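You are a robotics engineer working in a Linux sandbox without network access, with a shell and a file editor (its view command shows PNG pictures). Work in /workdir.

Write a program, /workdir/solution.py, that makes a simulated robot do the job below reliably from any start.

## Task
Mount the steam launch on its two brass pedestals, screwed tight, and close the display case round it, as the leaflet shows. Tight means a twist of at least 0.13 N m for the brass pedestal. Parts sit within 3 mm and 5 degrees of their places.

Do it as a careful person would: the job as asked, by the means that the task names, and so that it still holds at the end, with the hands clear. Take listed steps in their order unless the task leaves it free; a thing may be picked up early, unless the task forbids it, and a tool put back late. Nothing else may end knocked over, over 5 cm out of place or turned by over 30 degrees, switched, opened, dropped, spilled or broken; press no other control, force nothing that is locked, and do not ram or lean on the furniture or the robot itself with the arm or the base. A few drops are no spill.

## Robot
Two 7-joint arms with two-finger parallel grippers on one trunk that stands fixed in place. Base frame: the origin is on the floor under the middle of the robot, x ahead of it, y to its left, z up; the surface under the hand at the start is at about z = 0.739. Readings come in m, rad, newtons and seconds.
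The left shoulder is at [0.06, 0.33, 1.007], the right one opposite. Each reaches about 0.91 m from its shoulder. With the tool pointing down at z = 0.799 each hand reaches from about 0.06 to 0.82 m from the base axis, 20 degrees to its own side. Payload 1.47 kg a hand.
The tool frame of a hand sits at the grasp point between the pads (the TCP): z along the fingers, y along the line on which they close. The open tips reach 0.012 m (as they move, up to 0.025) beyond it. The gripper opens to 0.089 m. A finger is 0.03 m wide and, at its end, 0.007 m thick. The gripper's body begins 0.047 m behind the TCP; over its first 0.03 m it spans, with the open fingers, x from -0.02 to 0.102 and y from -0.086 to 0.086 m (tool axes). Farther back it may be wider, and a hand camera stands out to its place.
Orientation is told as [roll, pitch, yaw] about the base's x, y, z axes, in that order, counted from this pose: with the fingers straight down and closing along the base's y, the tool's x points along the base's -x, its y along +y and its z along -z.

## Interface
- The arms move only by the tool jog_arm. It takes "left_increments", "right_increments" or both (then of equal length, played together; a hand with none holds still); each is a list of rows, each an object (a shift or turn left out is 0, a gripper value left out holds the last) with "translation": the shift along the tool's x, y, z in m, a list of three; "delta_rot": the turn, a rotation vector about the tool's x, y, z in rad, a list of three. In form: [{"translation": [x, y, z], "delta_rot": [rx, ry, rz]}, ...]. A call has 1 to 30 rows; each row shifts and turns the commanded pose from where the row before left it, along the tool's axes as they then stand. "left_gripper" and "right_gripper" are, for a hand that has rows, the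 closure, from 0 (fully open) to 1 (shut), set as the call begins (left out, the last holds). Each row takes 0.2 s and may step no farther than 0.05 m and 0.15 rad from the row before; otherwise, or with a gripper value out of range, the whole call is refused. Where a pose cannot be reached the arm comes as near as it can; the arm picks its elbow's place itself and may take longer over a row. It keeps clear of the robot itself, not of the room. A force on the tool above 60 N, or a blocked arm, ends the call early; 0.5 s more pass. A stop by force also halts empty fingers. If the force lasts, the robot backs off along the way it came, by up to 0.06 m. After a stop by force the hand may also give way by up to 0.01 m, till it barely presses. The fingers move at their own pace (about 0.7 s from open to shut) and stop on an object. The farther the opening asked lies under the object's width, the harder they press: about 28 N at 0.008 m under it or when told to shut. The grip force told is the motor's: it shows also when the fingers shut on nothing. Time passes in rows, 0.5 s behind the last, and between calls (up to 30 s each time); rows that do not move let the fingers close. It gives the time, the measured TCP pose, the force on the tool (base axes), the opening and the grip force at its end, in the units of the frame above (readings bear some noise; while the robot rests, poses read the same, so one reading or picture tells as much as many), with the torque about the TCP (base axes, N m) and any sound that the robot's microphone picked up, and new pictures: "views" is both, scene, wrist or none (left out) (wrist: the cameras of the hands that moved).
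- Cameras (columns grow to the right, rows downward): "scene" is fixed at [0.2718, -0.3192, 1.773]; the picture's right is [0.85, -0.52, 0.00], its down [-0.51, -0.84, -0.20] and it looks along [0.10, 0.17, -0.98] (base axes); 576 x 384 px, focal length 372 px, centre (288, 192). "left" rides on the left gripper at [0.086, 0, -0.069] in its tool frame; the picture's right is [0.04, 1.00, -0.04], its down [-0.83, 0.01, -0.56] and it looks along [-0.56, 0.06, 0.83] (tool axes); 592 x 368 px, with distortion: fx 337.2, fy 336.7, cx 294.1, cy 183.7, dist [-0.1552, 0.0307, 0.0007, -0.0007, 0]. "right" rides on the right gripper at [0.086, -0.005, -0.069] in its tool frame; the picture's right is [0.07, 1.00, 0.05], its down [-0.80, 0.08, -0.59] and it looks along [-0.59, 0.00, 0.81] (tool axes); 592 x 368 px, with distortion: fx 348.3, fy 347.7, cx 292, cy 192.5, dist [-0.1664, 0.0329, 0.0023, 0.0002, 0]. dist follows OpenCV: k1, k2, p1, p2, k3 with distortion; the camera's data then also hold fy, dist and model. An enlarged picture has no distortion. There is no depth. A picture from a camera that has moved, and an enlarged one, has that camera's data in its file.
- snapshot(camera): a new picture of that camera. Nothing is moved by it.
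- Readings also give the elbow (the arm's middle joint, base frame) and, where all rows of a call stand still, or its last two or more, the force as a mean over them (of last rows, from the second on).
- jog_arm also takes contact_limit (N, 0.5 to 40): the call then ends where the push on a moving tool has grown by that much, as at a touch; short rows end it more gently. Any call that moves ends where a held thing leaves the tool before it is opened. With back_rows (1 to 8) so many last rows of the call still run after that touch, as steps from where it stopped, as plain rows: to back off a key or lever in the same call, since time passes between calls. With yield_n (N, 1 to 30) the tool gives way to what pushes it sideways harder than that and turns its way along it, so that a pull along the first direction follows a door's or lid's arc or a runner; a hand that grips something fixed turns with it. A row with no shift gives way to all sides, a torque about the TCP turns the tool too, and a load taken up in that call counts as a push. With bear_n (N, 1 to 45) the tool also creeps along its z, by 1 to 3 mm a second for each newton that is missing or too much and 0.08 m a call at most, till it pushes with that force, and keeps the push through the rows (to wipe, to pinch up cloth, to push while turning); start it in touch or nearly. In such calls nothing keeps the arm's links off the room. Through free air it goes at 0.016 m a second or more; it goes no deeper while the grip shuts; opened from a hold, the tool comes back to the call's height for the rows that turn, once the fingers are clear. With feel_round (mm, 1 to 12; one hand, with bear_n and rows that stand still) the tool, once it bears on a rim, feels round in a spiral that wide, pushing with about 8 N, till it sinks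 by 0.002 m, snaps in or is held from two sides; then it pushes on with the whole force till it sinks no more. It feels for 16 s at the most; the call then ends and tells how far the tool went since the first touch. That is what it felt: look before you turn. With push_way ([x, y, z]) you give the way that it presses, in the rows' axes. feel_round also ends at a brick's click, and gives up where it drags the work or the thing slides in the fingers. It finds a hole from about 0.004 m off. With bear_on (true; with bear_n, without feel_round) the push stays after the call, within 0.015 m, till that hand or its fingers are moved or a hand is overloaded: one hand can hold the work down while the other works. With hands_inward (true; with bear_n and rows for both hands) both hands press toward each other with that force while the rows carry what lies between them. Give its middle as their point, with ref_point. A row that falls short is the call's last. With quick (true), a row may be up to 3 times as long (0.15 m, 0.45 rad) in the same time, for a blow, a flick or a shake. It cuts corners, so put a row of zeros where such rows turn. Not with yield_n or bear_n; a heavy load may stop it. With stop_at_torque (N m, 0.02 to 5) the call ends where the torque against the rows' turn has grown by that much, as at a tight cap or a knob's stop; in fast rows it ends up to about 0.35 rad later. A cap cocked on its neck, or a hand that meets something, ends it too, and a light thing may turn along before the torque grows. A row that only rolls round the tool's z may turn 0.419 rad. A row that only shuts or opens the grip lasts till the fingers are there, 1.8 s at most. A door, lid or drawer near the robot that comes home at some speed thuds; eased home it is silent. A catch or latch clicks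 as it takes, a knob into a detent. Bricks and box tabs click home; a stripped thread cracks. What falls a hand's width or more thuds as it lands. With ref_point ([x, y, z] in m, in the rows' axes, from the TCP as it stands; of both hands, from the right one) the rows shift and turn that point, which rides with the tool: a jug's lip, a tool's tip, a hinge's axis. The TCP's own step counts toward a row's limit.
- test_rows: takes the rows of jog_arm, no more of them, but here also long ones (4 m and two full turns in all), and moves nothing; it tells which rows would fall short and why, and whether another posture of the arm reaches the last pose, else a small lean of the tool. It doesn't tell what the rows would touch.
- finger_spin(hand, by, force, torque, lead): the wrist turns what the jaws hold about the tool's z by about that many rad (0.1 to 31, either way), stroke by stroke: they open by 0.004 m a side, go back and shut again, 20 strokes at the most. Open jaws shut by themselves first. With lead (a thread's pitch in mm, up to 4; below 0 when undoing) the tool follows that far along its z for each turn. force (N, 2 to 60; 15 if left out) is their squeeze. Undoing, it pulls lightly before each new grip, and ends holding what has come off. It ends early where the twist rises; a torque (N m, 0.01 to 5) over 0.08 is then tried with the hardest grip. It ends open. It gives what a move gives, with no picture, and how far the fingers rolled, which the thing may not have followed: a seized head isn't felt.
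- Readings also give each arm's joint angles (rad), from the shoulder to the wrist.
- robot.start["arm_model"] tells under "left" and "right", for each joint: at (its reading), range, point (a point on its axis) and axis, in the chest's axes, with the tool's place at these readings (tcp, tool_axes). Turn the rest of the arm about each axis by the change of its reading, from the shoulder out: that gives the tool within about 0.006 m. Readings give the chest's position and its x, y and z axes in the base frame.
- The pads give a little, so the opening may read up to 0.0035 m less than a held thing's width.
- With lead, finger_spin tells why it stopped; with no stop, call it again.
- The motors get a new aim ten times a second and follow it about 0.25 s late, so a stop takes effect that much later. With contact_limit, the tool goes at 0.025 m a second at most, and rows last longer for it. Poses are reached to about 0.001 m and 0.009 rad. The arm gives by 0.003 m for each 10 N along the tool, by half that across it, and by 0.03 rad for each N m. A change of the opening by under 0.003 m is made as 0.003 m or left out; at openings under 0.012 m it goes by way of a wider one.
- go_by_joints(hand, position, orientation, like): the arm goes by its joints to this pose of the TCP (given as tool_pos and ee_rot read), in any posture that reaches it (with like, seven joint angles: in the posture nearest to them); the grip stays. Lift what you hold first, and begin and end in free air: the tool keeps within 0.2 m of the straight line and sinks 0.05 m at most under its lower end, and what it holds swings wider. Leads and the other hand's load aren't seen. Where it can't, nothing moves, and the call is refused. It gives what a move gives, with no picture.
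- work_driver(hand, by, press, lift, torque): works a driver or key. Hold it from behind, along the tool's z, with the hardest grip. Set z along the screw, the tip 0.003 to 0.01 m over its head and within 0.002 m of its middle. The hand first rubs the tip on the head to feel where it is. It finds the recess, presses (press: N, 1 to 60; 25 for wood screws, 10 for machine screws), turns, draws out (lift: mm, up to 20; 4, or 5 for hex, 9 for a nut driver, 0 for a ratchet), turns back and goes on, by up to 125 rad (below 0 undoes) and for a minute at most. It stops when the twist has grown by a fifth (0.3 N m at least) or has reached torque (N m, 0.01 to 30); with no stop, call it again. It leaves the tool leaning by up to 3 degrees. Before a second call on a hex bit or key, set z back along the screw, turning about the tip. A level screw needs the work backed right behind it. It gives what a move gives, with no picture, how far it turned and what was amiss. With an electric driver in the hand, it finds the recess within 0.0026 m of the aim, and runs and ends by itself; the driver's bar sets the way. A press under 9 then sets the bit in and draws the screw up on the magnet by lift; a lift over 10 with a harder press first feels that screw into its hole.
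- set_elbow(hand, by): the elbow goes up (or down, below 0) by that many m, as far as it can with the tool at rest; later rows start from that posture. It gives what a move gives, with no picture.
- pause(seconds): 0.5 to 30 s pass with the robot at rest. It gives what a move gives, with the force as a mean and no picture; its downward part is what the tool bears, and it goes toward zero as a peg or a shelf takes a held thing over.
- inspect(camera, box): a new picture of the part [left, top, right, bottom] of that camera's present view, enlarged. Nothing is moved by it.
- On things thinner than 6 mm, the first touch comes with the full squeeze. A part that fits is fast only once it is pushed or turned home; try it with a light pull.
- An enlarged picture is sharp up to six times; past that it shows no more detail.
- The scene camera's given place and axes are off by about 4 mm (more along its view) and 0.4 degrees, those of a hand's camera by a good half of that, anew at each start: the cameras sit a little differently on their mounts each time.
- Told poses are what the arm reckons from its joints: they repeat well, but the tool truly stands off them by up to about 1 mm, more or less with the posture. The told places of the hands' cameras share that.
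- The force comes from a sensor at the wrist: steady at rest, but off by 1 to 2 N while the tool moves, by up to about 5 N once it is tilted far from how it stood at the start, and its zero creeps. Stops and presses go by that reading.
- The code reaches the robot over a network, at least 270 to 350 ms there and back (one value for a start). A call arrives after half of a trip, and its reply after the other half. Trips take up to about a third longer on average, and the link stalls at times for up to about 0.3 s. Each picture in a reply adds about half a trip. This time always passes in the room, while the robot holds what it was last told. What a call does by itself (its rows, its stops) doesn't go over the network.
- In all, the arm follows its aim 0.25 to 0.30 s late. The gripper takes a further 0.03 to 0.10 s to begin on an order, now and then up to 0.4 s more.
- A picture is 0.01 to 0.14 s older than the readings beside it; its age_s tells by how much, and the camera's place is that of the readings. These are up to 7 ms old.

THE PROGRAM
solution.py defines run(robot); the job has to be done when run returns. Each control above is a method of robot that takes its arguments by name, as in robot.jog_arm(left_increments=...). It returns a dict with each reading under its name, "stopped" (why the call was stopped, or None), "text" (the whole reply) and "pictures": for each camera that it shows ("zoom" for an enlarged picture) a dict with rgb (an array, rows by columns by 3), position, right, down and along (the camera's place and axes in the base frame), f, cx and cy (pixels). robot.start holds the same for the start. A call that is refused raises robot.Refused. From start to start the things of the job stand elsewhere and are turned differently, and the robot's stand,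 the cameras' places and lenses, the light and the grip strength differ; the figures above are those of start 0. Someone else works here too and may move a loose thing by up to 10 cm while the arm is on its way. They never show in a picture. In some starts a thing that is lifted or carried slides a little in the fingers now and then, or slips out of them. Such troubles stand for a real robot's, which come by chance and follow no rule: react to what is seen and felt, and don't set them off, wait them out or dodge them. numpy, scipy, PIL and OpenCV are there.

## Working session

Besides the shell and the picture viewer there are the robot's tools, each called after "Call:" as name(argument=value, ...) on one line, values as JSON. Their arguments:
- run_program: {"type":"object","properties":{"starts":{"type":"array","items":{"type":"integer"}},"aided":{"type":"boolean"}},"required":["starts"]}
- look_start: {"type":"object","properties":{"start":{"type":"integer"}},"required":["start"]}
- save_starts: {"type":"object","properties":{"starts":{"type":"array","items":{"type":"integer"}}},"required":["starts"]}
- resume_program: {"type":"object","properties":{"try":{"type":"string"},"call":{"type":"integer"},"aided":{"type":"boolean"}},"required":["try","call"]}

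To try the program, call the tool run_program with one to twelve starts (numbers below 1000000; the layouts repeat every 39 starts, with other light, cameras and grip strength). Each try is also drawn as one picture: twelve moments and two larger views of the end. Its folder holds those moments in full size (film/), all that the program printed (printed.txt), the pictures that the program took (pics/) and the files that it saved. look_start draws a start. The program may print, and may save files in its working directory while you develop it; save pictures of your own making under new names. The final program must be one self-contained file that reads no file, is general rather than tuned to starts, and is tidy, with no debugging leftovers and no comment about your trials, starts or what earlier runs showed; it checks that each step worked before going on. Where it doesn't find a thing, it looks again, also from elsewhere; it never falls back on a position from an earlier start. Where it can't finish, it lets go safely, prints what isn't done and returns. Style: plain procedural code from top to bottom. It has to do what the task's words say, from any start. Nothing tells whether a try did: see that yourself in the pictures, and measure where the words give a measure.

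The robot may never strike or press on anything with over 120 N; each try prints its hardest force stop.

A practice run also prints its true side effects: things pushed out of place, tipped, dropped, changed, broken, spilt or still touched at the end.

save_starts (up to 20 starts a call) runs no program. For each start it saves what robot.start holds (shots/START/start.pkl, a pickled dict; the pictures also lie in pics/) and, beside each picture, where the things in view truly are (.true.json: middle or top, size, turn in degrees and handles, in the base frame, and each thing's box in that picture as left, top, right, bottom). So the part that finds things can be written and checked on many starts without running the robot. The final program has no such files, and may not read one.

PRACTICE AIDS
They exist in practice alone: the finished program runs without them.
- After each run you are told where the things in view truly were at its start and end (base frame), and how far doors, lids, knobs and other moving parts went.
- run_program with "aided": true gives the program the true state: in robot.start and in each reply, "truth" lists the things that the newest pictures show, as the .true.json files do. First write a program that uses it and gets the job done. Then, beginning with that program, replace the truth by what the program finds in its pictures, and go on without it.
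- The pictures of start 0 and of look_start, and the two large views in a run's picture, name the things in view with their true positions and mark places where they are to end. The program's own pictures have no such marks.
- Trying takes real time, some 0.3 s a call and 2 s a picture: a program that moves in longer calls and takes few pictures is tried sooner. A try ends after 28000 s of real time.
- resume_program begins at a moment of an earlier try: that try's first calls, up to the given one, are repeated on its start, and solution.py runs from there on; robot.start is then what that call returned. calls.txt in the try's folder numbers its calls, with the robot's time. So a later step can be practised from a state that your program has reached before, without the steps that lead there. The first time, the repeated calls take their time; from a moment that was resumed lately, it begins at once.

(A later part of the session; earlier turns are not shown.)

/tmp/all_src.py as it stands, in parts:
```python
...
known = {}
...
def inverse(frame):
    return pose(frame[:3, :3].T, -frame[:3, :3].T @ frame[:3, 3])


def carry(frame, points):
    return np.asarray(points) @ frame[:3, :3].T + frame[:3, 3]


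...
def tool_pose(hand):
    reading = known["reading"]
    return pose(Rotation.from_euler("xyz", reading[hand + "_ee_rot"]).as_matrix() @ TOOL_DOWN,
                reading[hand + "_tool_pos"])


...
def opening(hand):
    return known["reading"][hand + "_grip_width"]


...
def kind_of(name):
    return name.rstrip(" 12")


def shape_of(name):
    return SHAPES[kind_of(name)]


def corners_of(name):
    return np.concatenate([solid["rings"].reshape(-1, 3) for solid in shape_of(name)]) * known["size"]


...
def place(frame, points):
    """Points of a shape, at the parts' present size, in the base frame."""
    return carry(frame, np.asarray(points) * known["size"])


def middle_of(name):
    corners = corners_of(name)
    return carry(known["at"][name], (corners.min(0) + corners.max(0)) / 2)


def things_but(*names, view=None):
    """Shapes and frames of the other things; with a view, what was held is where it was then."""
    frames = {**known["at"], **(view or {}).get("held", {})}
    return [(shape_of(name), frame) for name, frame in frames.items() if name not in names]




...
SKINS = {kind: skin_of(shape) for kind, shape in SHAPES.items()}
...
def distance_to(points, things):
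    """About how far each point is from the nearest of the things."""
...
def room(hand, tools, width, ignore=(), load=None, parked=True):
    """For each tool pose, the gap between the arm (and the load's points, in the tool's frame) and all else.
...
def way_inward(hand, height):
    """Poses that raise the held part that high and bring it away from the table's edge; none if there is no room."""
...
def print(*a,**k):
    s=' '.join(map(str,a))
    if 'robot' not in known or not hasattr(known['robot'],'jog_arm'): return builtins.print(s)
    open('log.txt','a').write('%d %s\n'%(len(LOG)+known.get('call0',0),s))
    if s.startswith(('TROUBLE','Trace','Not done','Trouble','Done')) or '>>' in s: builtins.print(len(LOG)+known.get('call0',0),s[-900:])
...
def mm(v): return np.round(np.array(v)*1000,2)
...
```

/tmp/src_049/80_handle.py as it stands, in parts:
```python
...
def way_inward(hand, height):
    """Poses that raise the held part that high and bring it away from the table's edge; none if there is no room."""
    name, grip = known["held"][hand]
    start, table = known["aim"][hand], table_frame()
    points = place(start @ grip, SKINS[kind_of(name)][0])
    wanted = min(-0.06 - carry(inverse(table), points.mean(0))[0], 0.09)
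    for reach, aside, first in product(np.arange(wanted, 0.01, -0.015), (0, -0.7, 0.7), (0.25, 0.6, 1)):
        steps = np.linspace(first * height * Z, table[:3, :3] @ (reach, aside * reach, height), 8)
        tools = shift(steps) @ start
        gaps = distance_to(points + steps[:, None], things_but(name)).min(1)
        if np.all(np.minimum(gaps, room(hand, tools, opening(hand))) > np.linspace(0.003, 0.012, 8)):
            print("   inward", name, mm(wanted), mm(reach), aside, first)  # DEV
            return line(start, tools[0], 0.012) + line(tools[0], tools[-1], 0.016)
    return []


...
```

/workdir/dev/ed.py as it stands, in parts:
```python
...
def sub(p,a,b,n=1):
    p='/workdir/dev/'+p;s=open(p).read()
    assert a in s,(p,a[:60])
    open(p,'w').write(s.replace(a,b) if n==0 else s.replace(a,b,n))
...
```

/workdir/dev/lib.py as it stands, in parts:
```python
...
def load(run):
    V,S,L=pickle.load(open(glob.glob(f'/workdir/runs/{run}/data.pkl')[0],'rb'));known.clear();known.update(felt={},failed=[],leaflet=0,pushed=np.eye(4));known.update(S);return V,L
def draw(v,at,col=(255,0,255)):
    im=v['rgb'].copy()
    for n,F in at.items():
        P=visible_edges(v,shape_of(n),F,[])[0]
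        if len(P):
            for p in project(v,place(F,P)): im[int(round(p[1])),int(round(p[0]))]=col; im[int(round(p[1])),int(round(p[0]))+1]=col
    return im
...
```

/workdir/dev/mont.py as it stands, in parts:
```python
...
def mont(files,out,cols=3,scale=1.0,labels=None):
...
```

```bash
cd /workdir/dev; cat src/30_solids.py src/35_things.py; cat devtail.py
```

```text
# ---------------------------------------------------------------- shapes

def hull_planes(points):
    return np.unique(ConvexHull(np.reshape(points, (-1, 3))).equations.round(7), axis=0)


def loft(rings, paint, convex=True):
    """A solid through anticlockwise rings of points (mm): its edges, faces and convex pieces."""
    rings = np.array(rings, float) * MM
    ahead = np.roll(rings, -1, 1)
    areas = np.cross(ahead[1:] - rings[:-1], rings[1:] - ahead[:-1]) / 2
    sides = unit(areas)
    caps = [unit(np.cross(rings[i], ahead[i]).sum(0)) * np.ones_like(rings[:1]) for i in (0, -1)]
    faces = np.concatenate([-caps[0], sides, caps[1]])
    round_edges = np.stack([rings, ahead, faces[1:], faces[:-1]], 2).reshape(-1, 4, 3)
    up_edges = np.stack([rings[:-1], rings[1:], np.roll(sides, 1, 1), sides], 2).reshape(-1, 4, 3)
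    pieces = [rings] if convex else [rings[i:i + 2] for i in range(len(rings) - 1)]
    return {"rings": rings, "edges": np.concatenate([round_edges, up_edges]), "paint": paint,
            "pieces": [hull_planes(piece) for piece in pieces]}


def prism(outline, low, high, paint):
    outline = np.array(outline, float)
    if cv2.contourArea(outline.astype(np.float32), True) < 0:
        outline = outline[::-1]
    return loft([[(x, y, z) for x, y in outline] for z in (low, high)], paint)


def block(xs, ys, zs, paint):
    return prism([(xs[0], ys[0]), (xs[1], ys[0]), (xs[1], ys[1]), (xs[0], ys[1])], *zs, paint)


def slab(half_length, half_width, low, high, paint):
    return block((-half_length, half_length), (-half_width, half_width), (low, high), paint)


def turned(x, profile, paint, sides=24, convex=True):
    """A solid of revolution about an upright axis at x; the profile lists (radius, height)."""
    angles = (np.arange(sides) + 0.5) * 2 * np.pi / sides
    return loft([[(x + r * np.cos(a), r * np.sin(a), z) for a in angles] for r, z in profile], paint, convex)


def hidden(eye, points, pieces):
    """Which points lie behind or within one of the convex pieces, as seen from the eye."""
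    out = np.zeros(len(points), bool)
    for planes in pieces:
        at_eye = planes[:, :3] @ eye + planes[:, 3] + 0.05 * MM
        slope = (points - eye) @ planes[:, :3].T
        share = -at_eye / np.where(slope == 0, 1e-12, slope)
        enters = np.where(slope < 0, share, 0).max(1)
        leaves = np.where(slope >= 0, share, 1).min(1)
        out |= np.maximum(enters, 0) < np.minimum(leaves, 1)
    return out


def tip_length(width):
    """How far the finger tips reach beyond the TCP at this opening."""
    return np.sqrt(0.055 ** 2 - (width / 2 - 0.009) ** 2) - 0.0297


def finger_corners(width):
    """The corners of each finger, a little oversize, in the tool's frame."""
    gap, tip = width / 2 / MM - 1.5, tip_length(width) / MM + 2
    return MM * np.array([[(x, side * (gap + y), tip - z) for x in (-18, 18) for y, z in
                           ((0, 0), (10, 0), (22, 25), (48, 55), (48, 80), (0, 80))] for side in (-1, 1)])


# The kit's parts in mm at nominal size; known["size"] scales them all alike.
# Base: x along its length, name plate toward -y. Launch: x toward the bow. z is up and 0 at the bottom.
FLOOR, POST_TOP, POST_X, POST_Y, STUD_X, STUD_TOP = 20.8, 132.7, 127.06, 49.32, 42.6, 30.2
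FOOT_RADIUS, FOOT_HEIGHT, PEDESTAL_HEIGHT = 12.35, 10.5, 30.45
KEEL, DECK, BEAM, ROOF, FUNNEL_X = 13.5, 41.2, 45.0, 57.7, 9.45
PANE_LENGTH, PANE_HEIGHT, PANE_THICKNESS = {"short pane": 89.95, "long pane": 245.4}, 110.9, 2.88
LID_TOP, LID_REBATE, KNOB_RADIUS, KNOB_TOP = 11.2, 6.5, 10.4, 31.3
BOARD_THICKNESS, RACK_DEPTH = 11.5, 16.8
PITCH, FLAT = 0.8 * MM, np.pi / 6
PEDESTALS = {"pedestal 1": 1, "pedestal 2": -1}
RACK = {"long pane 1": (20, 282.2, 3.7), "long pane 2": (20, 316, 3.7),
        "short pane 1": (85.5, 202.5, 3.7), "short pane 2": (85.5, 236.3, 3.7)}
PARTS = (*PEDESTALS, "launch", *RACK, "lid")
WALL, LEAFLET = 630, 170


def base_shape():
    half, groove, back = 7.63, 1.67, 3.83
    post = [(half, half), (-half, half), (-half, groove), (-back, groove), (-back, -groove), (-half, -groove),
            (-half, -half), (-groove, -half), (-groove, -back), (groove, -back), (groove, -half), (half, -half)]
    return ([slab(144, 66.3, 0, 8.4, "mahogany"), slab(138.6, 60.6, 8.4, FLOOR, "mahogany")]
            + [prism([(i * (POST_X + x), j * (POST_Y + y)) for x, y in post], FLOOR, POST_TOP, "mahogany")
               for i in (-1, 1) for j in (-1, 1)]
            + [turned(i * STUD_X, [(2.4, FLOOR), (2.4, STUD_TOP - 1.4), (1.45, STUD_TOP)], "steel", 16)
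               for i in (-1, 1)])


def pedestal_shape():
    neck = [(8.55, 11.45), (5.68, 15.25), (5.12, 21), (6.17, 25.8), (7.6, 27.5), (7.6, PEDESTAL_HEIGHT)]
    return [turned(0, [(FOOT_RADIUS, 0), (FOOT_RADIUS, FOOT_HEIGHT), (11.4, 11.45)], "brass", 12),
            turned(0, neck, "brass", convex=False),
            turned(0, [(3.8, PEDESTAL_HEIGHT - 1), (3.8, PEDESTAL_HEIGHT)], "brass", 16),
            turned(0, [(2.8, 0), (2.8, 1)], "brass", 16)]


def launch_shape():
    along = [-1, -.98, -.93, -.84, -.72, -.55, -.3, 0, .25, .45, .62, .78, .9, .97, 1]
    breadth = [1.7, 6.4, 11.3, 15.65, 18.9, 21.3, 22.4, 22.5, 22.1, 20.65, 17.9, 13.5, 8.35, 3.6, 0.3]
    along, breadth = np.r_[along, along[::-1]], np.r_[np.negative(breadth), breadth[::-1]]
    lines = [np.c_[along * np.where(along < 0, stern, bow), breadth * share, np.full(len(along), z)]
             for stern, bow, share, z in ((73, 82, 0.2, 15.9), (80, 88, 0.62, 20), (87.9, 91.9, 0.86, 27.3),
                                          (95.2, 95.2, 1, DECK))]
    return [loft(lines[:3], "green"), dict(loft(lines[2:], "white"), top="deck"),
            block((-75.8, 79.4), (-3.2, 3.2), (KEEL, 17), "green"),
            block((-62.3, -17.3), (-12.9, 12.9), (DECK, 56.1), "cabin"),
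            block((-64.3, -15.25), (-14.45, 14.45), (56.1, ROOF), "white"),
            block((-9, 26.15), (-8.1, 8.1), (DECK, 48.1), "white"),
            block((45.55, 60.4), (-7.25, 7.25), (DECK, 44.4), "mahogany"),
            turned(FUNNEL_X, [(4.8, 48.1), (4.8, 73), (6.2, 76.8)], "brass", 16, convex=False),
            turned(77.8, [(2, DECK), (2, 47.3)], "brass", 8),
            *(turned(i * STUD_X, [(0.6, 0), (1.6, 2.5), (1.6, KEEL)], "brass", 8) for i in (-1, 1))]


def lid_shape():
    knob = [(8.3, LID_TOP), (8.3, 13), (4, 15.5), (4, 21), (KNOB_RADIUS, 22.6), (KNOB_RADIUS, 29.8), (8.9, KNOB_TOP)]
    bars = [block((-140.2, 140.2), (i * 43.4, i * 62.5), (0, LID_TOP), "mahogany") for i in (-1, 1)]
    bars += [block(xs, (-62.5, 62.5), (0, LID_TOP), "mahogany")
             for xs in ((-140.2, -121.2), (-11.4, 11.4), (121.2, 140.2))]
    return [dict(slab(140.2, 62.5, 0, LID_TOP, "mahogany"), pieces=[bar["pieces"][0] for bar in bars]),
            turned(0, knob, "brass", convex=False),
            *(block((i * 11.4, i * 121.2), (-43.4, 43.4), (LID_TOP - 0.1, LID_TOP + 0.1), "window") for i in (-1, 1))]


def board_shape():
    """The felt with the launch's cradle and the three blocks of the rack."""
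    blocks = [((-97.5, -75), (0, 112)), ((-69, -47), (275, 323)), ((86, 106), (275, 323)), ((58, 114), (195, 244))]
    return [slab(156.4, 369.5, -BOARD_THICKNESS, 0, "felt"), *(block(xs, ys, (0, 20.5), "oak") for xs, ys in blocks)]


def surroundings_shape():
    """Round the board: the table, the space in which the laundry may stand, the wall and the leaflet's space."""
    leaflet = [[(x, -340, z), (480, -340, z), (480, 340, z), (x, 340, z)] for x, z in ((LEAFLET, -12), (275, 260))]
    return [block((-260, 900), (-900, 900), (-60, -BOARD_THICKNESS), "table"),
            block((-100, 600), (395, 900), (-12, 90), "white"),
            block((-1000, 900), (-900, -WALL), (-60, 1200), "wall"), loft(leaflet, "white")]


SURROUNDINGS = surroundings_shape()
SHAPES = {"base": base_shape(), "pedestal": pedestal_shape(), "launch": launch_shape(), "lid": lid_shape(),
          "board": board_shape(),
          **{kind + part: [slab(length / 2, PANE_THICKNESS / 2, low, PANE_HEIGHT, "glass")]
             for kind, length in PANE_LENGTH.items() for part, low in (("", 0), (" rim", PANE_HEIGHT - 0.01))}}


def kind_of(name):
    return name.rstrip(" 12")


def shape_of(name):
    return SHAPES[kind_of(name)]


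def corners_of(name):
    return np.concatenate([solid["rings"].reshape(-1, 3) for solid in shape_of(name)]) * known["size"]


def sized(millimetres):
    return np.asarray(millimetres, float) * MM * known["size"]


def spot(frame, millimetres):
    """A point of a part, given in its nominal mm, in the base frame."""
    return carry(frame, sized(millimetres))


def place(frame, points):
    """Points of a shape, at the parts' present size, in the base frame."""
    return carry(frame, np.asarray(points) * known["size"])


def middle_of(name):
    corners = corners_of(name)
    return carry(known["at"][name], (corners.min(0) + corners.max(0)) / 2)


def things_but(*names, view=None):
    """Shapes and frames of the other things; with a view, what was held is where it was then."""
    frames = {**known["at"], **(view or {}).get("held", {})}
    return [(shape_of(name), frame) for name, frame in frames.items() if name not in names]




def clutter(name):
    """All that stands on the felt, but for this part."""
    return things_but(name, "board") + [(SHAPES["board"][1:], known["at"]["board"])]


def table_frame():
    """Where the board lay at first."""
    return inverse(known["pushed"]) @ known["at"]["board"]


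def surroundings():
    """The leaflet's space begins farther back once a part has been found lying in it."""
    return [(SURROUNDINGS[:-1], table_frame()), (SURROUNDINGS[-1:], table_frame() @ shift(known["leaflet"] * X))]


def in_base(x, y, z, yaw=0.0):
    return known["at"]["base"] @ shift(sized((x, y, z))) @ turn(yaw * Z)


def launch_goal():
    return in_base(0, 0, FLOOR + PEDESTAL_HEIGHT - KEEL)


def lid_goals():
    return [in_base(0, 0, POST_TOP - LID_REBATE, yaw) for yaw in (0, np.pi)]


def rack_slot(name):
    return known["at"]["board"] @ shift(sized(RACK[name]))


def rack_frames(name):
    """The ways in which a pane can stand in its slot of the rack; a short one also stands on its side."""
    half, height = sized((PANE_LENGTH[kind_of(name)] / 2, PANE_HEIGHT))
    on_side = [shift(half * Z) @ turn(side * np.pi / 2 * Y) @ shift(-height / 2 * Z) for side in (-1, 1)]
    return [rack_slot(name) @ turn(yaw * Z) @ way for way in [np.eye(4)] + on_side * ("short" in name)
            for yaw in (0, np.pi)]


def racked(name):
    slot = inverse(rack_slot(name))
    return abs(carry(slot, middle_of(name))[1]) < 0.005 and abs((slot @ known["at"][name])[1, 1]) > np.cos(0.06)


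def slot_frames(name, sides=(-1, 1)):
    """For each of the case's sides, the two ways round in which a pane can stand there."""
    if "short" in name:
        return [in_base(side * POST_X, 0, FLOOR, yaw) for side in sides for yaw in (np.pi / 2, -np.pi / 2)]
    return [in_base(0, side * POST_Y, FLOOR, yaw) for side in sides for yaw in (0, np.pi)]


def sits_at(name, goal):
    return np.all(np.less(apart(goal, known["at"][name]), (0.0028, 0.05)))


def slots_of(name):
    """The side of the case in whose grooves a pane stands, as a list: empty if there is none."""
    return [side for side in (-1, 1) if any(sits_at(name, frame) for frame in slot_frames(name, [side]))]




def twin_of(name):
    return next(part for part in PARTS if part != name and kind_of(part) == kind_of(name))


def free_sides(name):
    return [side for side in (-1, 1) if side not in slots_of(twin_of(name))]
# ---- development helpers
import pickle, time
np.set_printoptions(precision=4, suppress=True, linewidth=160)
LOG = []
import builtins,os
def print(*a,**k):
    s=' '.join(map(str,a))
    if 'robot' not in known or not hasattr(known['robot'],'jog_arm'): return builtins.print(s)
    open('log.txt','a').write('%d %s\n'%(len(LOG)+known.get('call0',0),s))
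    if s.startswith(('TROUBLE','Trace','Not done','Trouble','Done')) or '>>' in s: builtins.print(len(LOG)+known.get('call0',0),s[-900:])
_act = act
def act(control, **a):
    assert len(LOG)<1300,'too many calls'
    try:
        r = _act(control, **a)
    except known['robot'].Refused as e:
        print('REFUSED', control, e); raise
    except Trouble:
        LOG.append((control, a, {k: v for k, v in known['reading'].items() if k != 'pictures'})); raise
    LOG.append((control, a, {k: v for k, v in r.items() if k != 'pictures'}))
    if r['stopped'] and 'was asked' not in r['stopped'] and 'amount asked' not in r['stopped']: print('   [%d] stop:' % len(LOG), r['stopped'][:150])
    for l in r['text'].split('\n'):
        if l and control!='set_elbow' and not l.startswith(('left_','right_','chest','left joints','right joints','time','stopped','taken','stops so far','hardest press','head pan')) and 'cx and cy' not in l: print('   [%d] >> %s'%(len(LOG),l[:160]))
    return r
def extra():
    return [l for l in known['reading']['text'].split('\n') if not l.startswith(('left_', 'right_', 'chest', 'left joints', 'right joints'))]
def truth(name):
    return [t for t in known['reading']['truth'] if t['name'] == name]

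VIEWS=[]
_snapshot,_close_up=snapshot,close_up
def _keep(v):
    v['call']=len(LOG); v['at']={k:f.copy() for k,f in known['at'].items()}; VIEWS.append(v); return v
def snapshot(*a,**k): return _keep(_snapshot(*a,**k))
def close_up(*a,**k): return _keep(_close_up(*a,**k))
def state(): return {k:v for k,v in known.items() if k!='robot'}
def checkpoint(tag):
    import copy
    print('== checkpoint',tag,'call',len(LOG)+known.get('call0',0),'t',known['reading']['time_s'],'cpu',round(time.process_time()))
    pickle.dump(dict(state(),call0=len(LOG)+known.get('call0',0)),open('ck_%s.pkl'%tag,'wb'))
def resume(robot,path):
    known.clear(); known.update(failed=[],leaflet=0,pushed=np.eye(4)); known.update(pickle.load(open(path,'rb')),robot=robot); known['reading'].update(robot.start)
def dump():
    checkpoint('end')
    pickle.dump((VIEWS,state(),LOG),open('data.pkl','wb'))
def mm(v): return np.round(np.array(v)*1000,2)
def rel(a,b):
    e=inverse(a)@b; return '%s mm %s mrad'%(mm(e[:3,3]),np.round(turn_of(e)*1000,1))
def truth_frames(T=None):
    out={};n={}
    names={'display case base':'base','model steam launch':'launch','display case lid':'lid','brass pedestal':'pedestal','long pane':'long pane','short pane':'short pane','display case project board':'board'}
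    for t in (T or known['reading']['truth']):
        k=names.get(t['name'])
        if not k: continue
        F=shift(t['centre'])@turn(Z*np.radians(t['yaw']))
        if k=='board': F=F@turn(Z*np.pi/2)@shift(Z*(.0117-t['size'][2]/2))
        else: F=F@turn(X*np.radians(t['tilt'] if 'pane' not in k else 0))@shift(-Z*t['size'][2]/2)
        if k in('pedestal','long pane','short pane'): n[k]=n.get(k,0)+1; k+=' %d'%n[k]
        out[k]=F
    return out
def err(n,F):
    T=known['reading'].get('truth')
    if not T: return ''
    c=corners_of(n);m=(c.min(0)+c.max(0))/2
    d=[carry(F,m)-carry(G,m) for k,G in truth_frames([t for t in T if 'centre' in t and 'yaw' in t]).items() if kind_of(k)==kind_of(n)]
    return 'err %s'%mm(min(d,key=np.linalg.norm)).round(1) if d else ''

def true_hold(h):
    if 'truth' in known['reading']:
        n=known['held'][h][0];snapshot(h)
        print('   hold',n,err(n,known['at'][n]),[(t.get('tilt'),t['yaw']) for t in known['reading']['truth'] if t['name']==kind_of(n) and np.linalg.norm(t['centre']-middle_of(n))<.03])

# ---- fault injection: FAULTS maps a part's name to a list of row counts after which it is dropped
FAULTS={}
_act2=act
def act(control, **a):
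    for h,(n,g) in list(known.get('held',{}).items()):
        rows=a.get(h+'_increments')
        if control=='jog_arm' and rows and FAULTS.get(n):
            k=FAULTS[n][0]
            if k>=len(rows): FAULTS[n][0]-=len(rows); continue
            FAULTS[n].pop(0)
            w=opening(h)
            if k: _act2(control,**{h+'_increments':rows[:k]})
            print('   FAULT',n,tool_pose(h)[:3,3])
            _act2(control,**{h+'_increments':rows[k:k+3],h+'_gripper':1-(w+.012)/FULL_OPENING})
            r=_act2(control,**{h+'_increments':[{'translation':[0,0,0]}]*2,h+'_gripper':1.0})
            r['stopped']='dropped'
            return r
    return _act2(control,**a)
```

```bash
cd /workdir/dev; ./r <<'E'
V,L=load('050_start134')
ck('050_start134','peds')
vs=[v for v in V if 216<=v['call']<=246]
print([(v['call'],v['camera']) for v in vs])
v=[v for v in vs if v['call']==223][0]
known['at'].update(v['at'])
known['reading'].update(L[225][2])
start=tool_pose('right')
grip=inverse(start)@known['at']['launch']
known['held']={'right':('launch',grip)}
known['aim']['right']=start
print(start.round(3))
print('launch',known['at']['launch'].round(3))
print('base',known['at']['base'].round(3))
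path=way_inward('right',0.04)
for t in path:
    P=place(t@grip,SKINS['launch'][0])
    print(mm(t[:3,3]), mm(distance_to(P,things_but('launch')).min()), mm(distance_to(P,[(shape_of('base'),known['at']['base'])]).min()), mm(room('right',t,opening('right'))))
print(len(SKINS['launch'][0]))
for i in range(224,231):
    print(i+1,L[i][2]['time_s'],L[i][2]['right_contact_force'],L[i][2]['right_wrist_torque'],[ (t['name'],t['centre'],t.get('yaw'),t.get('tilt')) for t in L[i][2].get('truth',[]) if t['name'] in('display case base','model steam launch')])
mont([draw(v,{n:v['at'][n] for n in ('launch','base')}) for v in vs if v['call'] in (221,223,230,244)],'/tmp/m.png',2,1)
E
```

```text
[(219, 'right'), (221, 'right'), (223, 'right'), (230, 'right'), (234, 'left'), (238, 'left'), (243, 'right'), (244, 'right'), (246, 'right')]
[[ 0.376 -0.927  0.011  0.314]
 [-0.927 -0.376 -0.003  0.103]
 [ 0.007 -0.009 -1.     0.788]
 [ 0.     0.     0.     1.   ]]
launch [[ 0.373  0.928 -0.007  0.315]
 [-0.928  0.373  0.005  0.1  ]
 [ 0.007  0.004  1.     0.735]
 [ 0.     0.     0.     1.   ]]
base [[-0.394 -0.919 -0.     0.58 ]
 [ 0.919 -0.394  0.     0.078]
 [-0.     0.     1.     0.747]
 [ 0.     0.     0.     1.   ]]
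   inward launch 90.0 90.0 0 0.25
[314.3 102.7 798. ] 11.9 140.5 [26.13]
[328.96 105.87 803.  ] 4.56 127.67 [26.93]
[343.62 109.05 808.  ] 8.47 114.87 [19.18]
[358.28 112.22 813.  ] 13.24 102.65 [20.16]
[372.94 115.4  818.  ] 10.72 90.15 [24.98]
[387.6  118.57 823.  ] 15.06 75.82 [30.42]
[402.26 121.75 828.  ] 19.88 61.56 [24.04]
452
225 606.4 [0.1, 1.2, 0.0] [-0.18, 0.02, -0.01] [('display case base', [0.581, 0.078, 0.816], 113.0, 0), ('model steam launch', [0.315, 0.1, 0.775], -68.0, 0)]
226 608.5 [0.0, 1.1, 0.0] [-0.14, 0.0, -0.01] [('display case base', [0.581, 0.078, 0.816], 113.0, 0), ('model steam launch', [0.315, 0.1, 0.775], -68.0, 1)]
227 610.8 [-5.2, -1.4, -1.7] [-0.19, 0.31, -0.42] [('display case base', [0.597, 0.082, 0.816], 112.0, 0), ('model steam launch', [0.4, 0.118, 0.812], -70.0, 31)]
228 617.8 [-0.6, 1.1, -0.1] [-0.15, -0.08, 0.0] [('display case base', [0.597, 0.082, 0.816], 112.0, 0), ('model steam launch', [0.558, 0.084, 0.92], 91.0, 30)]
229 619.7 [-0.2, 1.1, -0.5] [-0.16, -0.03, -0.01] [('display case base', [0.597, 0.082, 0.816], 112.0, 0), ('model steam launch', [0.58, 0.077, 0.935], 113.0, 30)]Traceback (most recent call last):
  File "/workdir/dev/_snip13932.py", line 22, in <module>
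    print(i+1,L[i][2]['time_s'],L[i][2]['right_contact_force'],L[i][2]['right_wrist_torque'],[ (t['name'],t['centre'],t.get('yaw'),t.get('tilt')) for t in L[i][2].get('truth',[]) if t['name'] in('display case base','model steam launch')])
              ~~~~~~~^^^^^^^^^^
KeyError: 'time_s'
```

View /tmp/m.png

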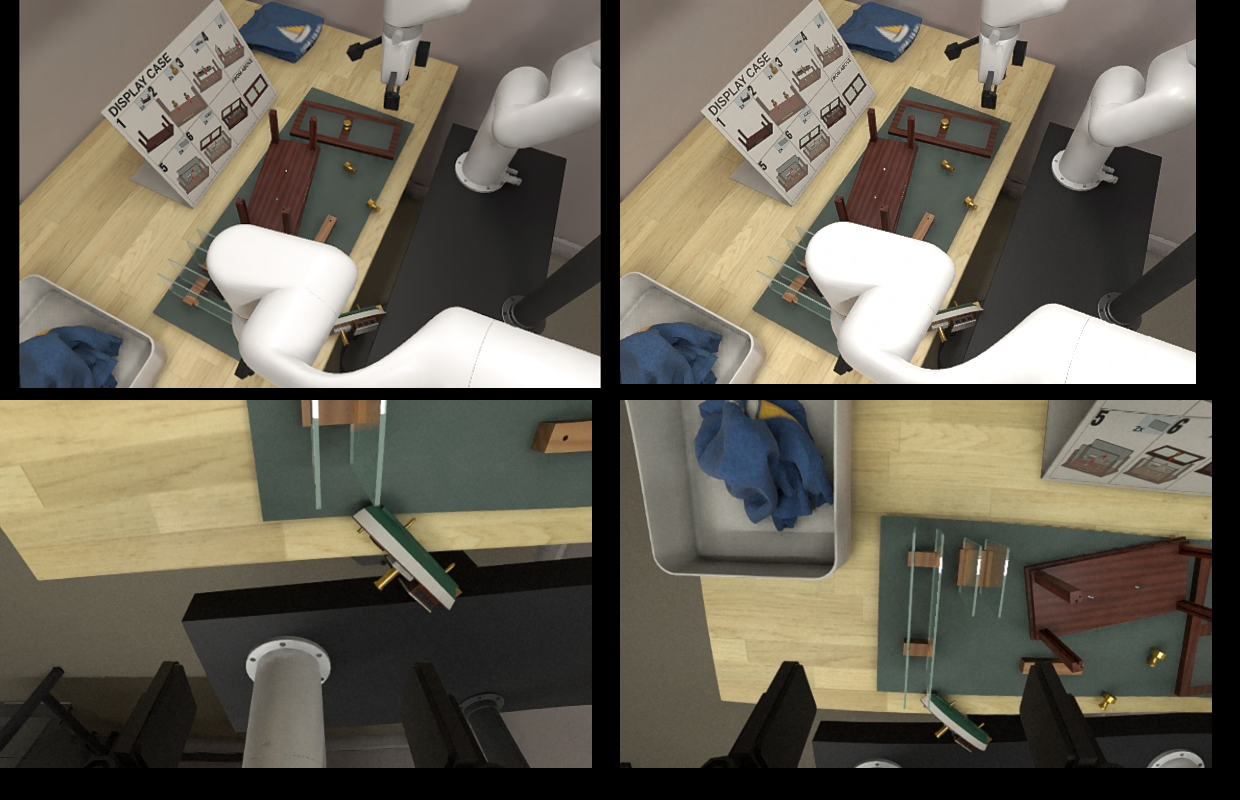

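```bash
cd /workdir/dev; ./r <<'E'
V,L=load('050_start134')
for i in (225,226,227):
    print(i+1,[ (t['name'],t['centre'],t.get('yaw')) for t in L[i][2].get('truth',[]) if 'board' in t['name'] or 'lid' in t['name']])
print(L[226][1])
E
grep -h "inward" ../runs/050_*/log.txt ../runs/048_*/log.txt | head -60; grep -n "SKINS" src/*.py | head; grep -n "def skin_of" -A16 src/*.py
```

```text
226 [('display case lid', [0.57, -0.233, 0.764], 12.0), ('display case project board', [0.506, 0.03, 0.752], -78.0)]
227 [('display case lid', [0.583, -0.229, 0.764], 11.0), ('display case project board', [0.523, 0.035, 0.752], -78.0)]
228 [('display case lid', [0.583, -0.229, 0.764], 11.0), ('display case project board', [0.523, 0.035, 0.752], -78.0)]
{'right_increments': [{'translation': [8.2e-05, -1.7e-05, -0.0102031], 'delta_rot': [0.0, 0.0, 0.0]}, {'translation': [0.0025848, -0.0147912, -0.0050564], 'delta_rot': [0.0, 0.0, 0.0]}, {'translation': [0.0025848, -0.0147912, -0.0050564], 'delta_rot': [0.0, 0.0, 0.0]}, {'translation': [0.0025848, -0.0147912, -0.0050564], 'delta_rot': [0.0, 0.0, 0.0]}, {'translation': [0.0025848, -0.0147912, -0.0050564], 'delta_rot': [0.0, 0.0, 0.0]}, {'translation': [0.0025848, -0.0147912, -0.0050564], 'delta_rot': [0.0, 0.0, 0.0]}, {'translation': [0.0025848, -0.0147912, -0.0050564], 'delta_rot': [0.0, 0.0, 0.0]}]}
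174    inward pedestal 2 88.93 88.93 -0.7 0.25
308    inward launch 79.02 64.02 0 0.25
131    inward pedestal 2 90.0 90.0 0 0.6
203    inward launch 22.43 22.43 0 0.6
76    inward pedestal 1 52.9 52.9 0 0.25
160    inward pedestal 2 30.93 30.93 0 0.25
241    inward launch 73.3 73.3 0 0.6
72    inward pedestal 1 36.5 36.5 0 0.25
172    inward pedestal 2 44.04 44.04 0 0.25
257    inward launch 24.26 24.26 0 0.6
78    inward pedestal 1 16.75 16.75 0 0.25
144    inward pedestal 2 90.0 90.0 -0.7 0.25
271    inward launch 76.72 76.72 0 0.6
72    inward pedestal 1 18.72 18.72 0 0.25
159    inward pedestal 2 90.0 60.0 0 0.6
74    inward pedestal 1 27.39 12.39 0 0.25
126    inward pedestal 2 90.0 90.0 0 1
225    inward launch 26.8 26.8 0 0.6
153    inward pedestal 2 90.0 90.0 0 0.25
68    inward pedestal 1 42.78 27.78 -0.7 0.25
140    inward pedestal 2 40.93 10.93 0 0.25
218    inward launch 87.76 87.76 0 0.6
153    inward pedestal 2 89.91 89.91 0 0.25
226    inward launch 90.0 90.0 0 0.25
270    inward launch 90.0 15.0 0 0.6
162    inward pedestal 2 73.05 73.05 0 0.25
240    inward launch 67.06 67.06 0 0.25
244    inward launch 61.92 61.92 0 0.6
157    inward pedestal 2 90.0 90.0 -0.7 0.25
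233    inward launch 68.52 68.52 0 0.25
73    inward pedestal 1 21.48 21.48 -0.7 0.25
208    inward launch 66.68 36.68 0.7 0.25
71    inward pedestal 1 78.67 78.67 -0.7 0.25
167    inward pedestal 2 90.0 90.0 0 0.6
244    inward launch 30.9 30.9 0 0.25
67    inward pedestal 1 90.0 30.0 0 0.25
181    inward pedestal 1 90.0 15.0 0 0.25
236    inward pedestal 1 38.62 38.62 0 0.25
291    inward launch 58.69 58.69 -0.7 0.6
326    inward launch 59.24 59.24 -0.7 0.6
194    inward pedestal 1 19.55 19.55 0 0.25
242    inward pedestal 2 33.55 33.55 0 0.25
302    inward launch 60.79 30.79 0 0.25
324    inward launch 48.22 18.22 -0.7 0.25
76    inward pedestal 1 65.12 65.12 0.7 0.25
147    inward pedestal 2 33.24 33.24 0 0.25
202    inward launch 90.0 90.0 0 0.6
95    inward pedestal 2 80.87 80.87 0 0.25
182    inward pedestal 1 29.23 29.23 0.7 0.25
259    inward pedestal 2 30.41 30.41 0 0.25
357    inward launch 87.37 57.37 0 0.6
164    inward pedestal 2 90.0 90.0 0 1
236    inward launch 87.86 87.86 0.7 0.25
66    inward pedestal 1 48.11 48.11 0 0.25
142    inward pedestal 2 30.05 30.05 0 0.25
220    inward launch 75.49 75.49 0 0.25
src/45_colour.py:34:SKINS = {kind: skin_of(shape) for kind, shape in SHAPES.items()}
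src/45_colour.py:95:    odds = {paint: paint_density(tint, paint) / usual for paint in sorted(set(SKINS[kind_of(name)][2]) & set(PAINTS))}
src/45_colour.py:101:    points, normals, paints = (part[:count] for part in SKINS[kind_of(name)])
src/80_handle.py:53:    points = place(start @ grip, SKINS[kind_of(name)][0])
src/80_handle.py:69:    points = place(frame, SKINS[kind_of(name)][0][:250])
src/45_colour.py:11:def skin_of(shape, count=900):
src/45_colour.py-12-    """Points spread evenly over the shape's outside, with their normals and paints."""
src/45_colour.py-13-    corners, paints = [], []
src/45_colour.py-14-    for solid in shape:
src/45_colour.py-15-        rings, ahead = solid["rings"], np.roll(solid["rings"], -1, 1)
src/45_colour.py-16-        middles = rings.mean(1, keepdims=True) + 0 * rings
src/45_colour.py-17-        for paint, facets in ((solid["paint"], (rings[:-1], ahead[:-1], ahead[1:])),
src/45_colour.py-18-                              (solid["paint"], (rings[:-1], ahead[1:], rings[1:])),
src/45_colour.py-19-                              (solid["paint"], (middles[0], ahead[0], rings[0])),
src/45_colour.py-20-                              (solid.get("top", solid["paint"]), (middles[-1], rings[-1], ahead[-1]))):
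src/45_colour.py-21-            corners.append(np.stack(facets, -2).reshape(-1, 3, 3))
src/45_colour.py-22-            paints += [paint] * len(corners[-1])
src/45_colour.py-23-    corners = np.concatenate(corners)
src/45_colour.py-24-    areas = np.cross(corners[:, 1] - corners[:, 0], corners[:, 2] - corners[:, 0])
src/45_colour.py-25-    sizes = np.linalg.norm(areas, axis=1)
src/45_colour.py-26-    which = CHANCE.choice(len(sizes), count, p=sizes / sizes.sum())
src/45_colour.py-27-    points = np.einsum("nc,nck->nk", CHANCE.dirichlet((1, 1, 1), count), corners[which])
```

```bash
cd /workdir/dev; cp -r src /tmp/src_050; python3 - <<'E'
from ed import *
p='src/80_handle.py'
sub(p,"""    points = place(start @ grip, SKINS[kind_of(name)][0])
    wanted = min(-0.06 - carry(inverse(table), points.mean(0))[0], 0.09)""","""    points = np.r_[place(start @ grip, SKINS[kind_of(name)][0]), carry(start @ grip, corners_of(name))]
    wanted = min(-0.06 - carry(inverse(table), middle_of(name))[0], 0.09)""")
sub(p,"(reach, aside * reach, height), 8)","(reach, aside * reach, height), 14)")
sub(p,"np.linspace(0.003, 0.012, 8)","np.linspace(0.005, 0.014, 14)")
E
./r <<'E'
import time
V,L=load('050_start134')
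ck('050_start134','peds')
vs=[v for v in V if 216<=v['call']<=246]
v=[v for v in vs if v['call']==223][0]
known['at'].update(v['at'])
known['reading'].update(L[225][2])
start=tool_pose('right')
grip=inverse(start)@known['at']['launch']
known['held']={'right':('launch',grip)}
known['aim']['right']=start
t0=time.process_time()
path=way_inward('right',0.04)
print(time.process_time()-t0)
for t in path:
    P=carry(t@grip,corners_of('launch'))
    print(mm(t[:3,3]), mm(distance_to(P,things_but('launch')).min()))
E
cat src/70_find.py
```

```text
   inward launch 90.0 45.0 0 0.6
0.7855268500000001
[314.3 102.7 796. ] 0.47
[314.3 102.7 804. ] 4.36
[314.3 102.7 812. ] 11.91
[328.96 105.87 817.33] 16.38
[343.62 109.05 822.67] 21.46
[358.28 112.22 828.  ] 18.26
# ---------------------------------------------------------------- finding the parts

def hunt_on_board(name, views, reach=1.0, yaws=(-3.5, 3.5), rolls=None, heights=None, pitch=0.0):
    """The frame in which a part most likely rests on or beside the board, within reach of where it was."""
    board = known["at"]["board"]
    x, y, _ = carry(inverse(board), middle_of(name if name in known["at"] else "board"))
    roll = {"launch": 2.2, "pedestal": 1.85}.get(kind_of(name), 0)
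    low, high = zip(np.clip((x - reach, x + reach), -0.25, 0.3), np.clip((y - reach, y + reach), -0.55, 0.45),
                    heights or ((-0.014, 0.026) if roll else (-0.002, 0.006)), yaws, (-pitch, pitch),
                    rolls or (-roll, roll))
    frame = hunt(name, views, board, low, high, 5000 if reach < 0.05 else 36000 if roll or pitch else 10000)
    if reach > 0.05: print("   hunt", name, round(known["score"], 2), mm(carry(inverse(board), frame[:3, 3])).round(), frame[2, 2].round(2))  # DEV
    if name == "base":
        frame[2, 3] = board[2, 3]
        frame = frame @ turn(np.pi * Z * (frame[:3, 0] @ known["at"].get(name, frame)[:3, 0] < 0))
    return frame


def look_round(hand, name, points, distance, slants, margin=None):
    """Pictures of the points from different sides; enlarged ones, if a margin is given."""
    ways, views = [], []
    for slant in slants:
        hand, way = go_to_see(hand, name, points, distance, slant, unlike=ways)
        ways.append(way)
        views.append(close_up(hand, points, margin) if margin else snapshot(hand))
    return views


def nearer_hand(point):
    return "left" if point[1] > 0 else "right"


def find_board():
    """Look down from in front of both shoulders and find the board. Gives the pictures."""
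    height = TABLE_HEIGHT + BOARD_THICKNESS * MM
    views = []
    bounds = (0.35, -0.25, TABLE_HEIGHT, -0.4, 0, 0), (0.65, 0.3, TABLE_HEIGHT, 0.4, 0, 0)
    known["at"]["board"] = shift((0.45, 0.1, height))
    for hand, side in zip(HANDS, (1, -1)):
        raise_elbow(hand, 0.02)
        travel(hand, viewing_pose(hand, np.array([0.54, side * 0.26, height]), np.pi, 0.15, 0.46), FULL_OPENING)
        views.append(snapshot(hand))
    board = hunt("board", views, np.eye(4), *bounds, 4000)
    known["at"]["board"], support = fit("board", board, views, 0.012, SLIDING, 0.03)
    print("board", rel(board, known["at"]["board"]), support, known["size"])  # DEV
    if support < 0.4:
        raise Trouble("the board is not to be found")
    return views


def overview(swerve=0.0):
    """A picture of each half of the board, from above."""
    board, views = known["at"]["board"], []
    for hand, side in zip(HANDS, (1, -1)):
        way = heading(-board[:3, 0]) + side * swerve
        point = spot(board, (-70 + 60 * abs(swerve), side * (130 + 60 * abs(swerve)), 0))
        views.append(snapshot(go_to_see(hand, "board", point, 0.42, 0.2, ways=[way])[0]))
    return views


def place_roughly(names, views):
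    for name in names:
        frames = [hunt_on_board(name, views)]
        if name in known["taken"] and name not in PEDESTALS:
            frames += [hunt_on_board(name, views, 0.15, rolls=rolls, heights=heights, pitch=0.6) for rolls, heights in
                       (((-3, 0.2), (-0.014, 0.05)), ((-0.2, 3), (-0.014, 0.05)), ((-0.5, 0.5), (0.05, 0.145)))]
        frame, support = frames[0], 0
        if name not in PEDESTALS:
            freedom = LOOSE if name == "launch" or name in known["taken"] else SLIDING
            frame, support = max((fit(name, one, views, 0.005, freedom) for one in frames), key=lambda found: found[1])
            print("   rough", name, round(support, 2), err(name, frame))  # DEV
        known["at"][name] = frame if support > 0.6 else frames[0]


def touch_floor(hand):
    """The height at which the base stands, as the finger tips find it on its floor; None if they can't get there."""
    floor = spot(known["at"]["base"], (0, 0, FLOOR))
    tools = [tips_at(floor + 0.008 * Z, -Z, level(yaw), 0) for yaw in np.arange(0, 6.2, 0.3)]
    merit = merit_of(hand, tools, 0.03, rise=0.13) - 0.05 * effort(hand, tools)
    if merit.max() < -50:
        return None
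    travel(hand, raised(tools[merit.argmax()], 0.13), 0)
    if not glance(hand, "base", (1e-6,) * 6):
        raise Trouble("the base has moved")
    glide(hand, raised(tools[merit.argmax()], 0.012))
    lower(hand, 0.035, 2.5)
    height = carry(tool_pose(hand), tip_length(0) * Z)[2] - sized(FLOOR)
    lift(hand, 0.13, 0.03)
    return height


def study_base(hand):
    """Look closely at the base and touch it. Gives its frame, the pictures and its height by touch."""
    before = known["at"]["base"]
    views = look_round(hand, "base", carry(before, outline_points("base")), 0.36, (0.4,), 0.005)
    for end in (1, -1):
        tops = spot(before, [(end * POST_X, side * POST_Y, POST_TOP) for side in (-1, 1)])
        views += look_round(hand, "base", tops, 0.17, (0.7, 0.3), 0.015)
    base, support = fit("base", before, views, 0.005, LEVEL, 0.02, [hand])
    print("calib", hand, round(support, 2), round(known["size"], 4), mm(known["fix"][hand]), rel(before, base))  # DEV
    if support < 0.7:
        raise Trouble("the base has moved")
    known["at"]["base"] = base
    return base, views, touch_floor(hand)


def calibrate(near_hand):
    """Measure the base with both hands, and with it the parts' size and the hands' cameras."""
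    studies = {hand: study_base(hand) for hand in (other(near_hand), near_hand)}
    for hand, (base, views, height) in studies.items():
        base[2, 3] = known["at"]["board"][2, 3] = height or studies[near_hand][2] or base[2, 3]
        known["at"]["base"] = fit("base", base, views, 0.002, SLIDING, 0.02, [hand])[0]
        print("touch", height, round(known["size"], 4), mm(known["fix"][hand]), err("base", known["at"]["base"]))  # DEV


def find_plate(hand):
    """Turn the base's frame so that the name plate lies on its -y side."""
    base = known["at"]["base"]
    if base[0, 1] < 0:
        base = base @ turn(np.pi * Z)
    plate, wood = (spot(base, [(i * x, -61, z) for x in xs for i in (-1, 1) for z in (13, 15, 17)])
                   for xs in (range(2, 36, 3), range(60, 110, 4)))
    hand, _ = go_to_see(hand, "name plate", plate - 0.003 * base[:3, 1], 0.22, 0.8, ways=[heading(base[:3, 1])])
    view = close_up(hand, wood)
    redness = tints(view)[..., 0]
    contrast = np.median(sample(redness, project(view, wood))) - np.median(sample(redness, project(view, plate)))
    print("plate", contrast)  # DEV
    known["at"]["base"] = base if contrast > 0.12 else base @ turn(np.pi * Z)


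def find_panes():
    """Measure the panes that have not been out of the rack, and by them where its slots are."""
    board, views = known["at"]["board"], []
    for way, slant in ((0.6, 0.4), (1.57, 0.5), (2.6, 0.4)):
        hand, _ = go_to_see("left", "rack", spot(board, (20, 250, 70)), 0.3, slant, ways=[way + heading(board[:3, 0])])
        views.append(snapshot(hand))
    offsets = []
    for name in [name for name in RACK if name not in known["taken"]]:
        known["at"][name] = hunt_pane(name, views, rack_slot(name)[:3, 3], seeds_about(name, rack_slot(name)))[0]
        offsets.append(carry(inverse(rack_slot(name)), middle_of(name))[1])
        print("  ", name, max(known["scores"], key=sum), err(name, known["at"][name]))  # DEV
    known["at"]["board"] = board @ shift(np.clip(np.median(offsets or 0), -0.004, 0.004) * Y)
    print("   rack", mm(offsets), [bool(racked(name)) for name in RACK])  # DEV


def fit_board(views, near):
    """The best of the fits from all round a frame: the rack's edges repeat, so a single one may go astray."""
    starts = [near @ shift(0.012 * np.array([x, y, 0])) for x in range(-1, 2) for y in range(-4, 5)]
    return max((fit("board", frame, views, 0.006, SLIDING) for frame in starts), key=lambda found: found[1])


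def check_board():
    """See whether the board has been pushed, with all that stands on it."""
    before, views = known["at"]["board"], overview()
    bounds = [(0.1 * end, 0.1 * end, -sized(BOARD_THICKNESS), 0.2 * end, 0, 0) for end in (-1, 1)]
    old = fit("board", before, views, 0.006, SLIDING)
    new = fit_board(views, hunt("board", views, before, *bounds, 4000))
    board, support = new if new[1] > old[1] + 0.05 else old
    print("   board", round(old[1], 2), round(new[1], 2), rel(before, board))  # DEV
    if support > 0.5 and np.dot(apart(before, board), (1, 0.2)) > 0.009:
        push = board @ inverse(before)
        known["pushed"] = push @ known["pushed"]
        for frames in (known["at"], known["taken"]):
            frames.update({name: push @ frame for name, frame in frames.items()})
        known["at"].update({name: rack_slot(name) for name in RACK if name not in known["taken"]})
        place_roughly(["base"], views)
        find("base")
        find_panes()


def search_pane(name, near):
    """Look all round a point for a pane. Gives its likely frames: in the case, fallen in any way, flat on the felt."""
    views = look_round(nearer_hand(near), name, near, 0.38, (0.2, 0.55, 0.55, 0.55))
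    base, support = fit("base", known["at"]["base"], views, 0.003, SLIDING)
    if support > 0.6:
        known["at"]["base"] = base
    maps = edge_maps(name, views)
    for frame in slot_frames(name, free_sides(name))[::2]:
        if edge_scores(pane_outlines(name, frame), views, maps, 20)[2] > 0.5:
            return [frame]
    home = known["taken"].get(name, rack_slot(name))
    found = [hunt_pane(name, views, near, seeds_about(name, home), seeds_on_lines(name, views, maps, near)),
             hunt_pane(name, views, near, seeds_on_felt(name))]
    print("   search", [(round(float(s), 2), round(float(e), 2), err(name, f)) for f, s, e in found])  # DEV
    return [one[0] for one in sorted(found, key=lambda one: -sum(one[1:]))]


def survey():
    """Find all parts, and correct the hands' cameras."""
    known["lost"].clear()
    views = find_board() + overview()
    known["at"]["board"] = fit("board", known["at"]["board"], views, 0.008, LEVEL, 0.03)[0]
    place_roughly(("base", "lid", "launch"), views)
    known["at"]["base"] = fit("base", known["at"]["base"], views, 0.006, LEVEL, 0.02)[0]
    known["at"].update({name: rack_slot(name) for name in RACK})
    hand = nearer_hand(middle_of("base"))
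    calibrate(hand)
    known["at"]["board"], support = fit_board(views, known["at"]["board"])
    print("board", round(support, 2), err("board", known["at"]["board"]))  # DEV
    if support < 0.7:
        raise Trouble("the board does not lie where it seemed to")
    known["at"].update({name: rack_slot(name) for name in RACK})
    place_roughly(("lid", "launch", *PEDESTALS), views)
    find_plate(hand)
    find_panes()


def guesses(name, views):
    """Frames from which to start fitting a part: as it was, or going by its colours near there."""
    yield known["at"][name]
    if name in PEDESTALS:
        standing = [(0, (0, 0.05), (0, 0.002)), (0, (0, 0.05)), (0, (3.09, 3.14))]
        for yaw, *bounds in [*standing, *product(np.arange(4) * np.pi / 2, [(1.3, 1.85)])]:
            frame = hunt_on_board(name, views, 0.025, (yaw, yaw + np.pi / 2), *bounds)
            yield from (frame @ turn(spin * Z) for spin in np.arange(3) * FLAT / 3)
    else:
        yield from (hunt_on_board(name, views, 0.025, (yaw, yaw + 3.5)) for yaw in (0, 2, 4))


def agreement(name, frame, views):
    """The share of a part's edges that the views show, each view being allowed a small error of its own."""
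    return np.mean([fit(name, frame, [view], MM, (MM,) * 3 + (0.01,) * 3)[1] for view in views])


def unsunk(name, frame):
    """A part that seems to lie a little within the felt or the table lies on it."""
    ground = [(SHAPES["board"][:1], known["at"]["board"]), (SURROUNDINGS[:1], table_frame())]
    sunk = -distance_to(carry(frame, corners_of(name)), ground).min()
    return raised(frame, np.clip(sunk - 0.7 * MM, 0, 1.5 * MM))


def measure(hand, name):
    """Look at a loose part from two sides. True if it is near where it was thought to be."""
    distance = {"pedestal": 0.17, "launch": 0.24}.get(kind_of(name), 0.3)
    views = look_round(hand, name, carry(known["at"][name], outline_points(name)), distance, (0.3, 0.6), 0.02)
    if name in RACK:
        frame, support, clearness = hunt_pane(name, views, middle_of(name), seeds_about(name, known["at"][name]))
        fits = [(bedded(name, frame), support + max(0, clearness - 0.5))]
    elif name in PEDESTALS:
        fits = [fit(name, frame, views, 0.0015, LOOSE) for frame in guesses(name, views)]
        fits = [(frame, max(support, 0.25 * support + 0.75 * agreement(name, frame, views))) for frame, support in fits]
    else:
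        fits = [fit(name, frame, views, 0.004, SLIDING if name == "base" else LOOSE) for frame in guesses(name, views)]
    frame, support = max(fits, key=lambda found: found[1])
    print("measure", name, hand, round(support, 2), err(name, frame), frame[2, 2].round(3))  # DEV
    if seen := support > (0.7 if name in RACK else 0.64):
        known["at"][name] = unsunk(name, frame) if name in PEDESTALS else frame
        rear = carry(inverse(table_frame()) @ frame, corners_of(name))[:, 0].max()
        known["leaflet"] = np.clip(rear + 0.006 - sized(LEAFLET), known["leaflet"], 0.1)
    return seen


def sightings(name):
    """Frames in which a part may be: where it was, unless it is lost, then what searches from ever other sides find."""
    before, near = known["at"][name], np.r_[middle_of(name)[:2], known["at"]["board"][2, 3] + 0.03]
    way_back = (known["taken"].get(name, before)[:3, 3] - near) * (1, 1, 0)
    if name not in known["lost"]:
        known["lost"].add(name)
        yield before
    for share, stray in ((0.35, 0), (0.8, 0.04), (0, 0.1)):
        known["at"][name] = before
        if name in RACK:
            yield from search_pane(name, near + share * way_back + stray * level(CHANCE.uniform(0, 2 * np.pi)))
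        else:
            place_roughly([name], overview(CHANCE.uniform(-0.3, 0.3)) + overview(CHANCE.uniform(0.8, 1.5)))
            yield known["at"][name]
    known["at"][name] = before


def find(name, hand=None):
    """Measure a loose part; if it is no longer where it was, search for it."""
    for frame in sightings(name):
        known["at"][name] = frame
        if (name in RACK and slots_of(name)) or measure(hand or nearer_hand(middle_of(name)), name):
            known["lost"].remove(name)
            return
        hand = None
    raise Trouble(f"the {name} is not to be found")


def glance(hand, name, *freedoms, least=0.5):
    """From where the hand is, check and correct a part's frame. False if the part isn't there.

    A later freedom counts only if it accounts for clearly more edges than the one before.
    """
    view = close_up(hand, carry(known["at"][name], outline_points(name)))
    fits = [fit(name, known["at"][name], [view], 0.002, freedom) for freedom in freedoms]
    frame, support = fits[np.argmax([found[1] - 0.15 * i for i, found in enumerate(fits)])]
    print("   glance", name, [round(float(f[1]), 2) for f in fits], rel(known["at"][name], frame), err(name, frame))  # DEV
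    if support > least:
        known["at"][name] = frame
    return support > least
```

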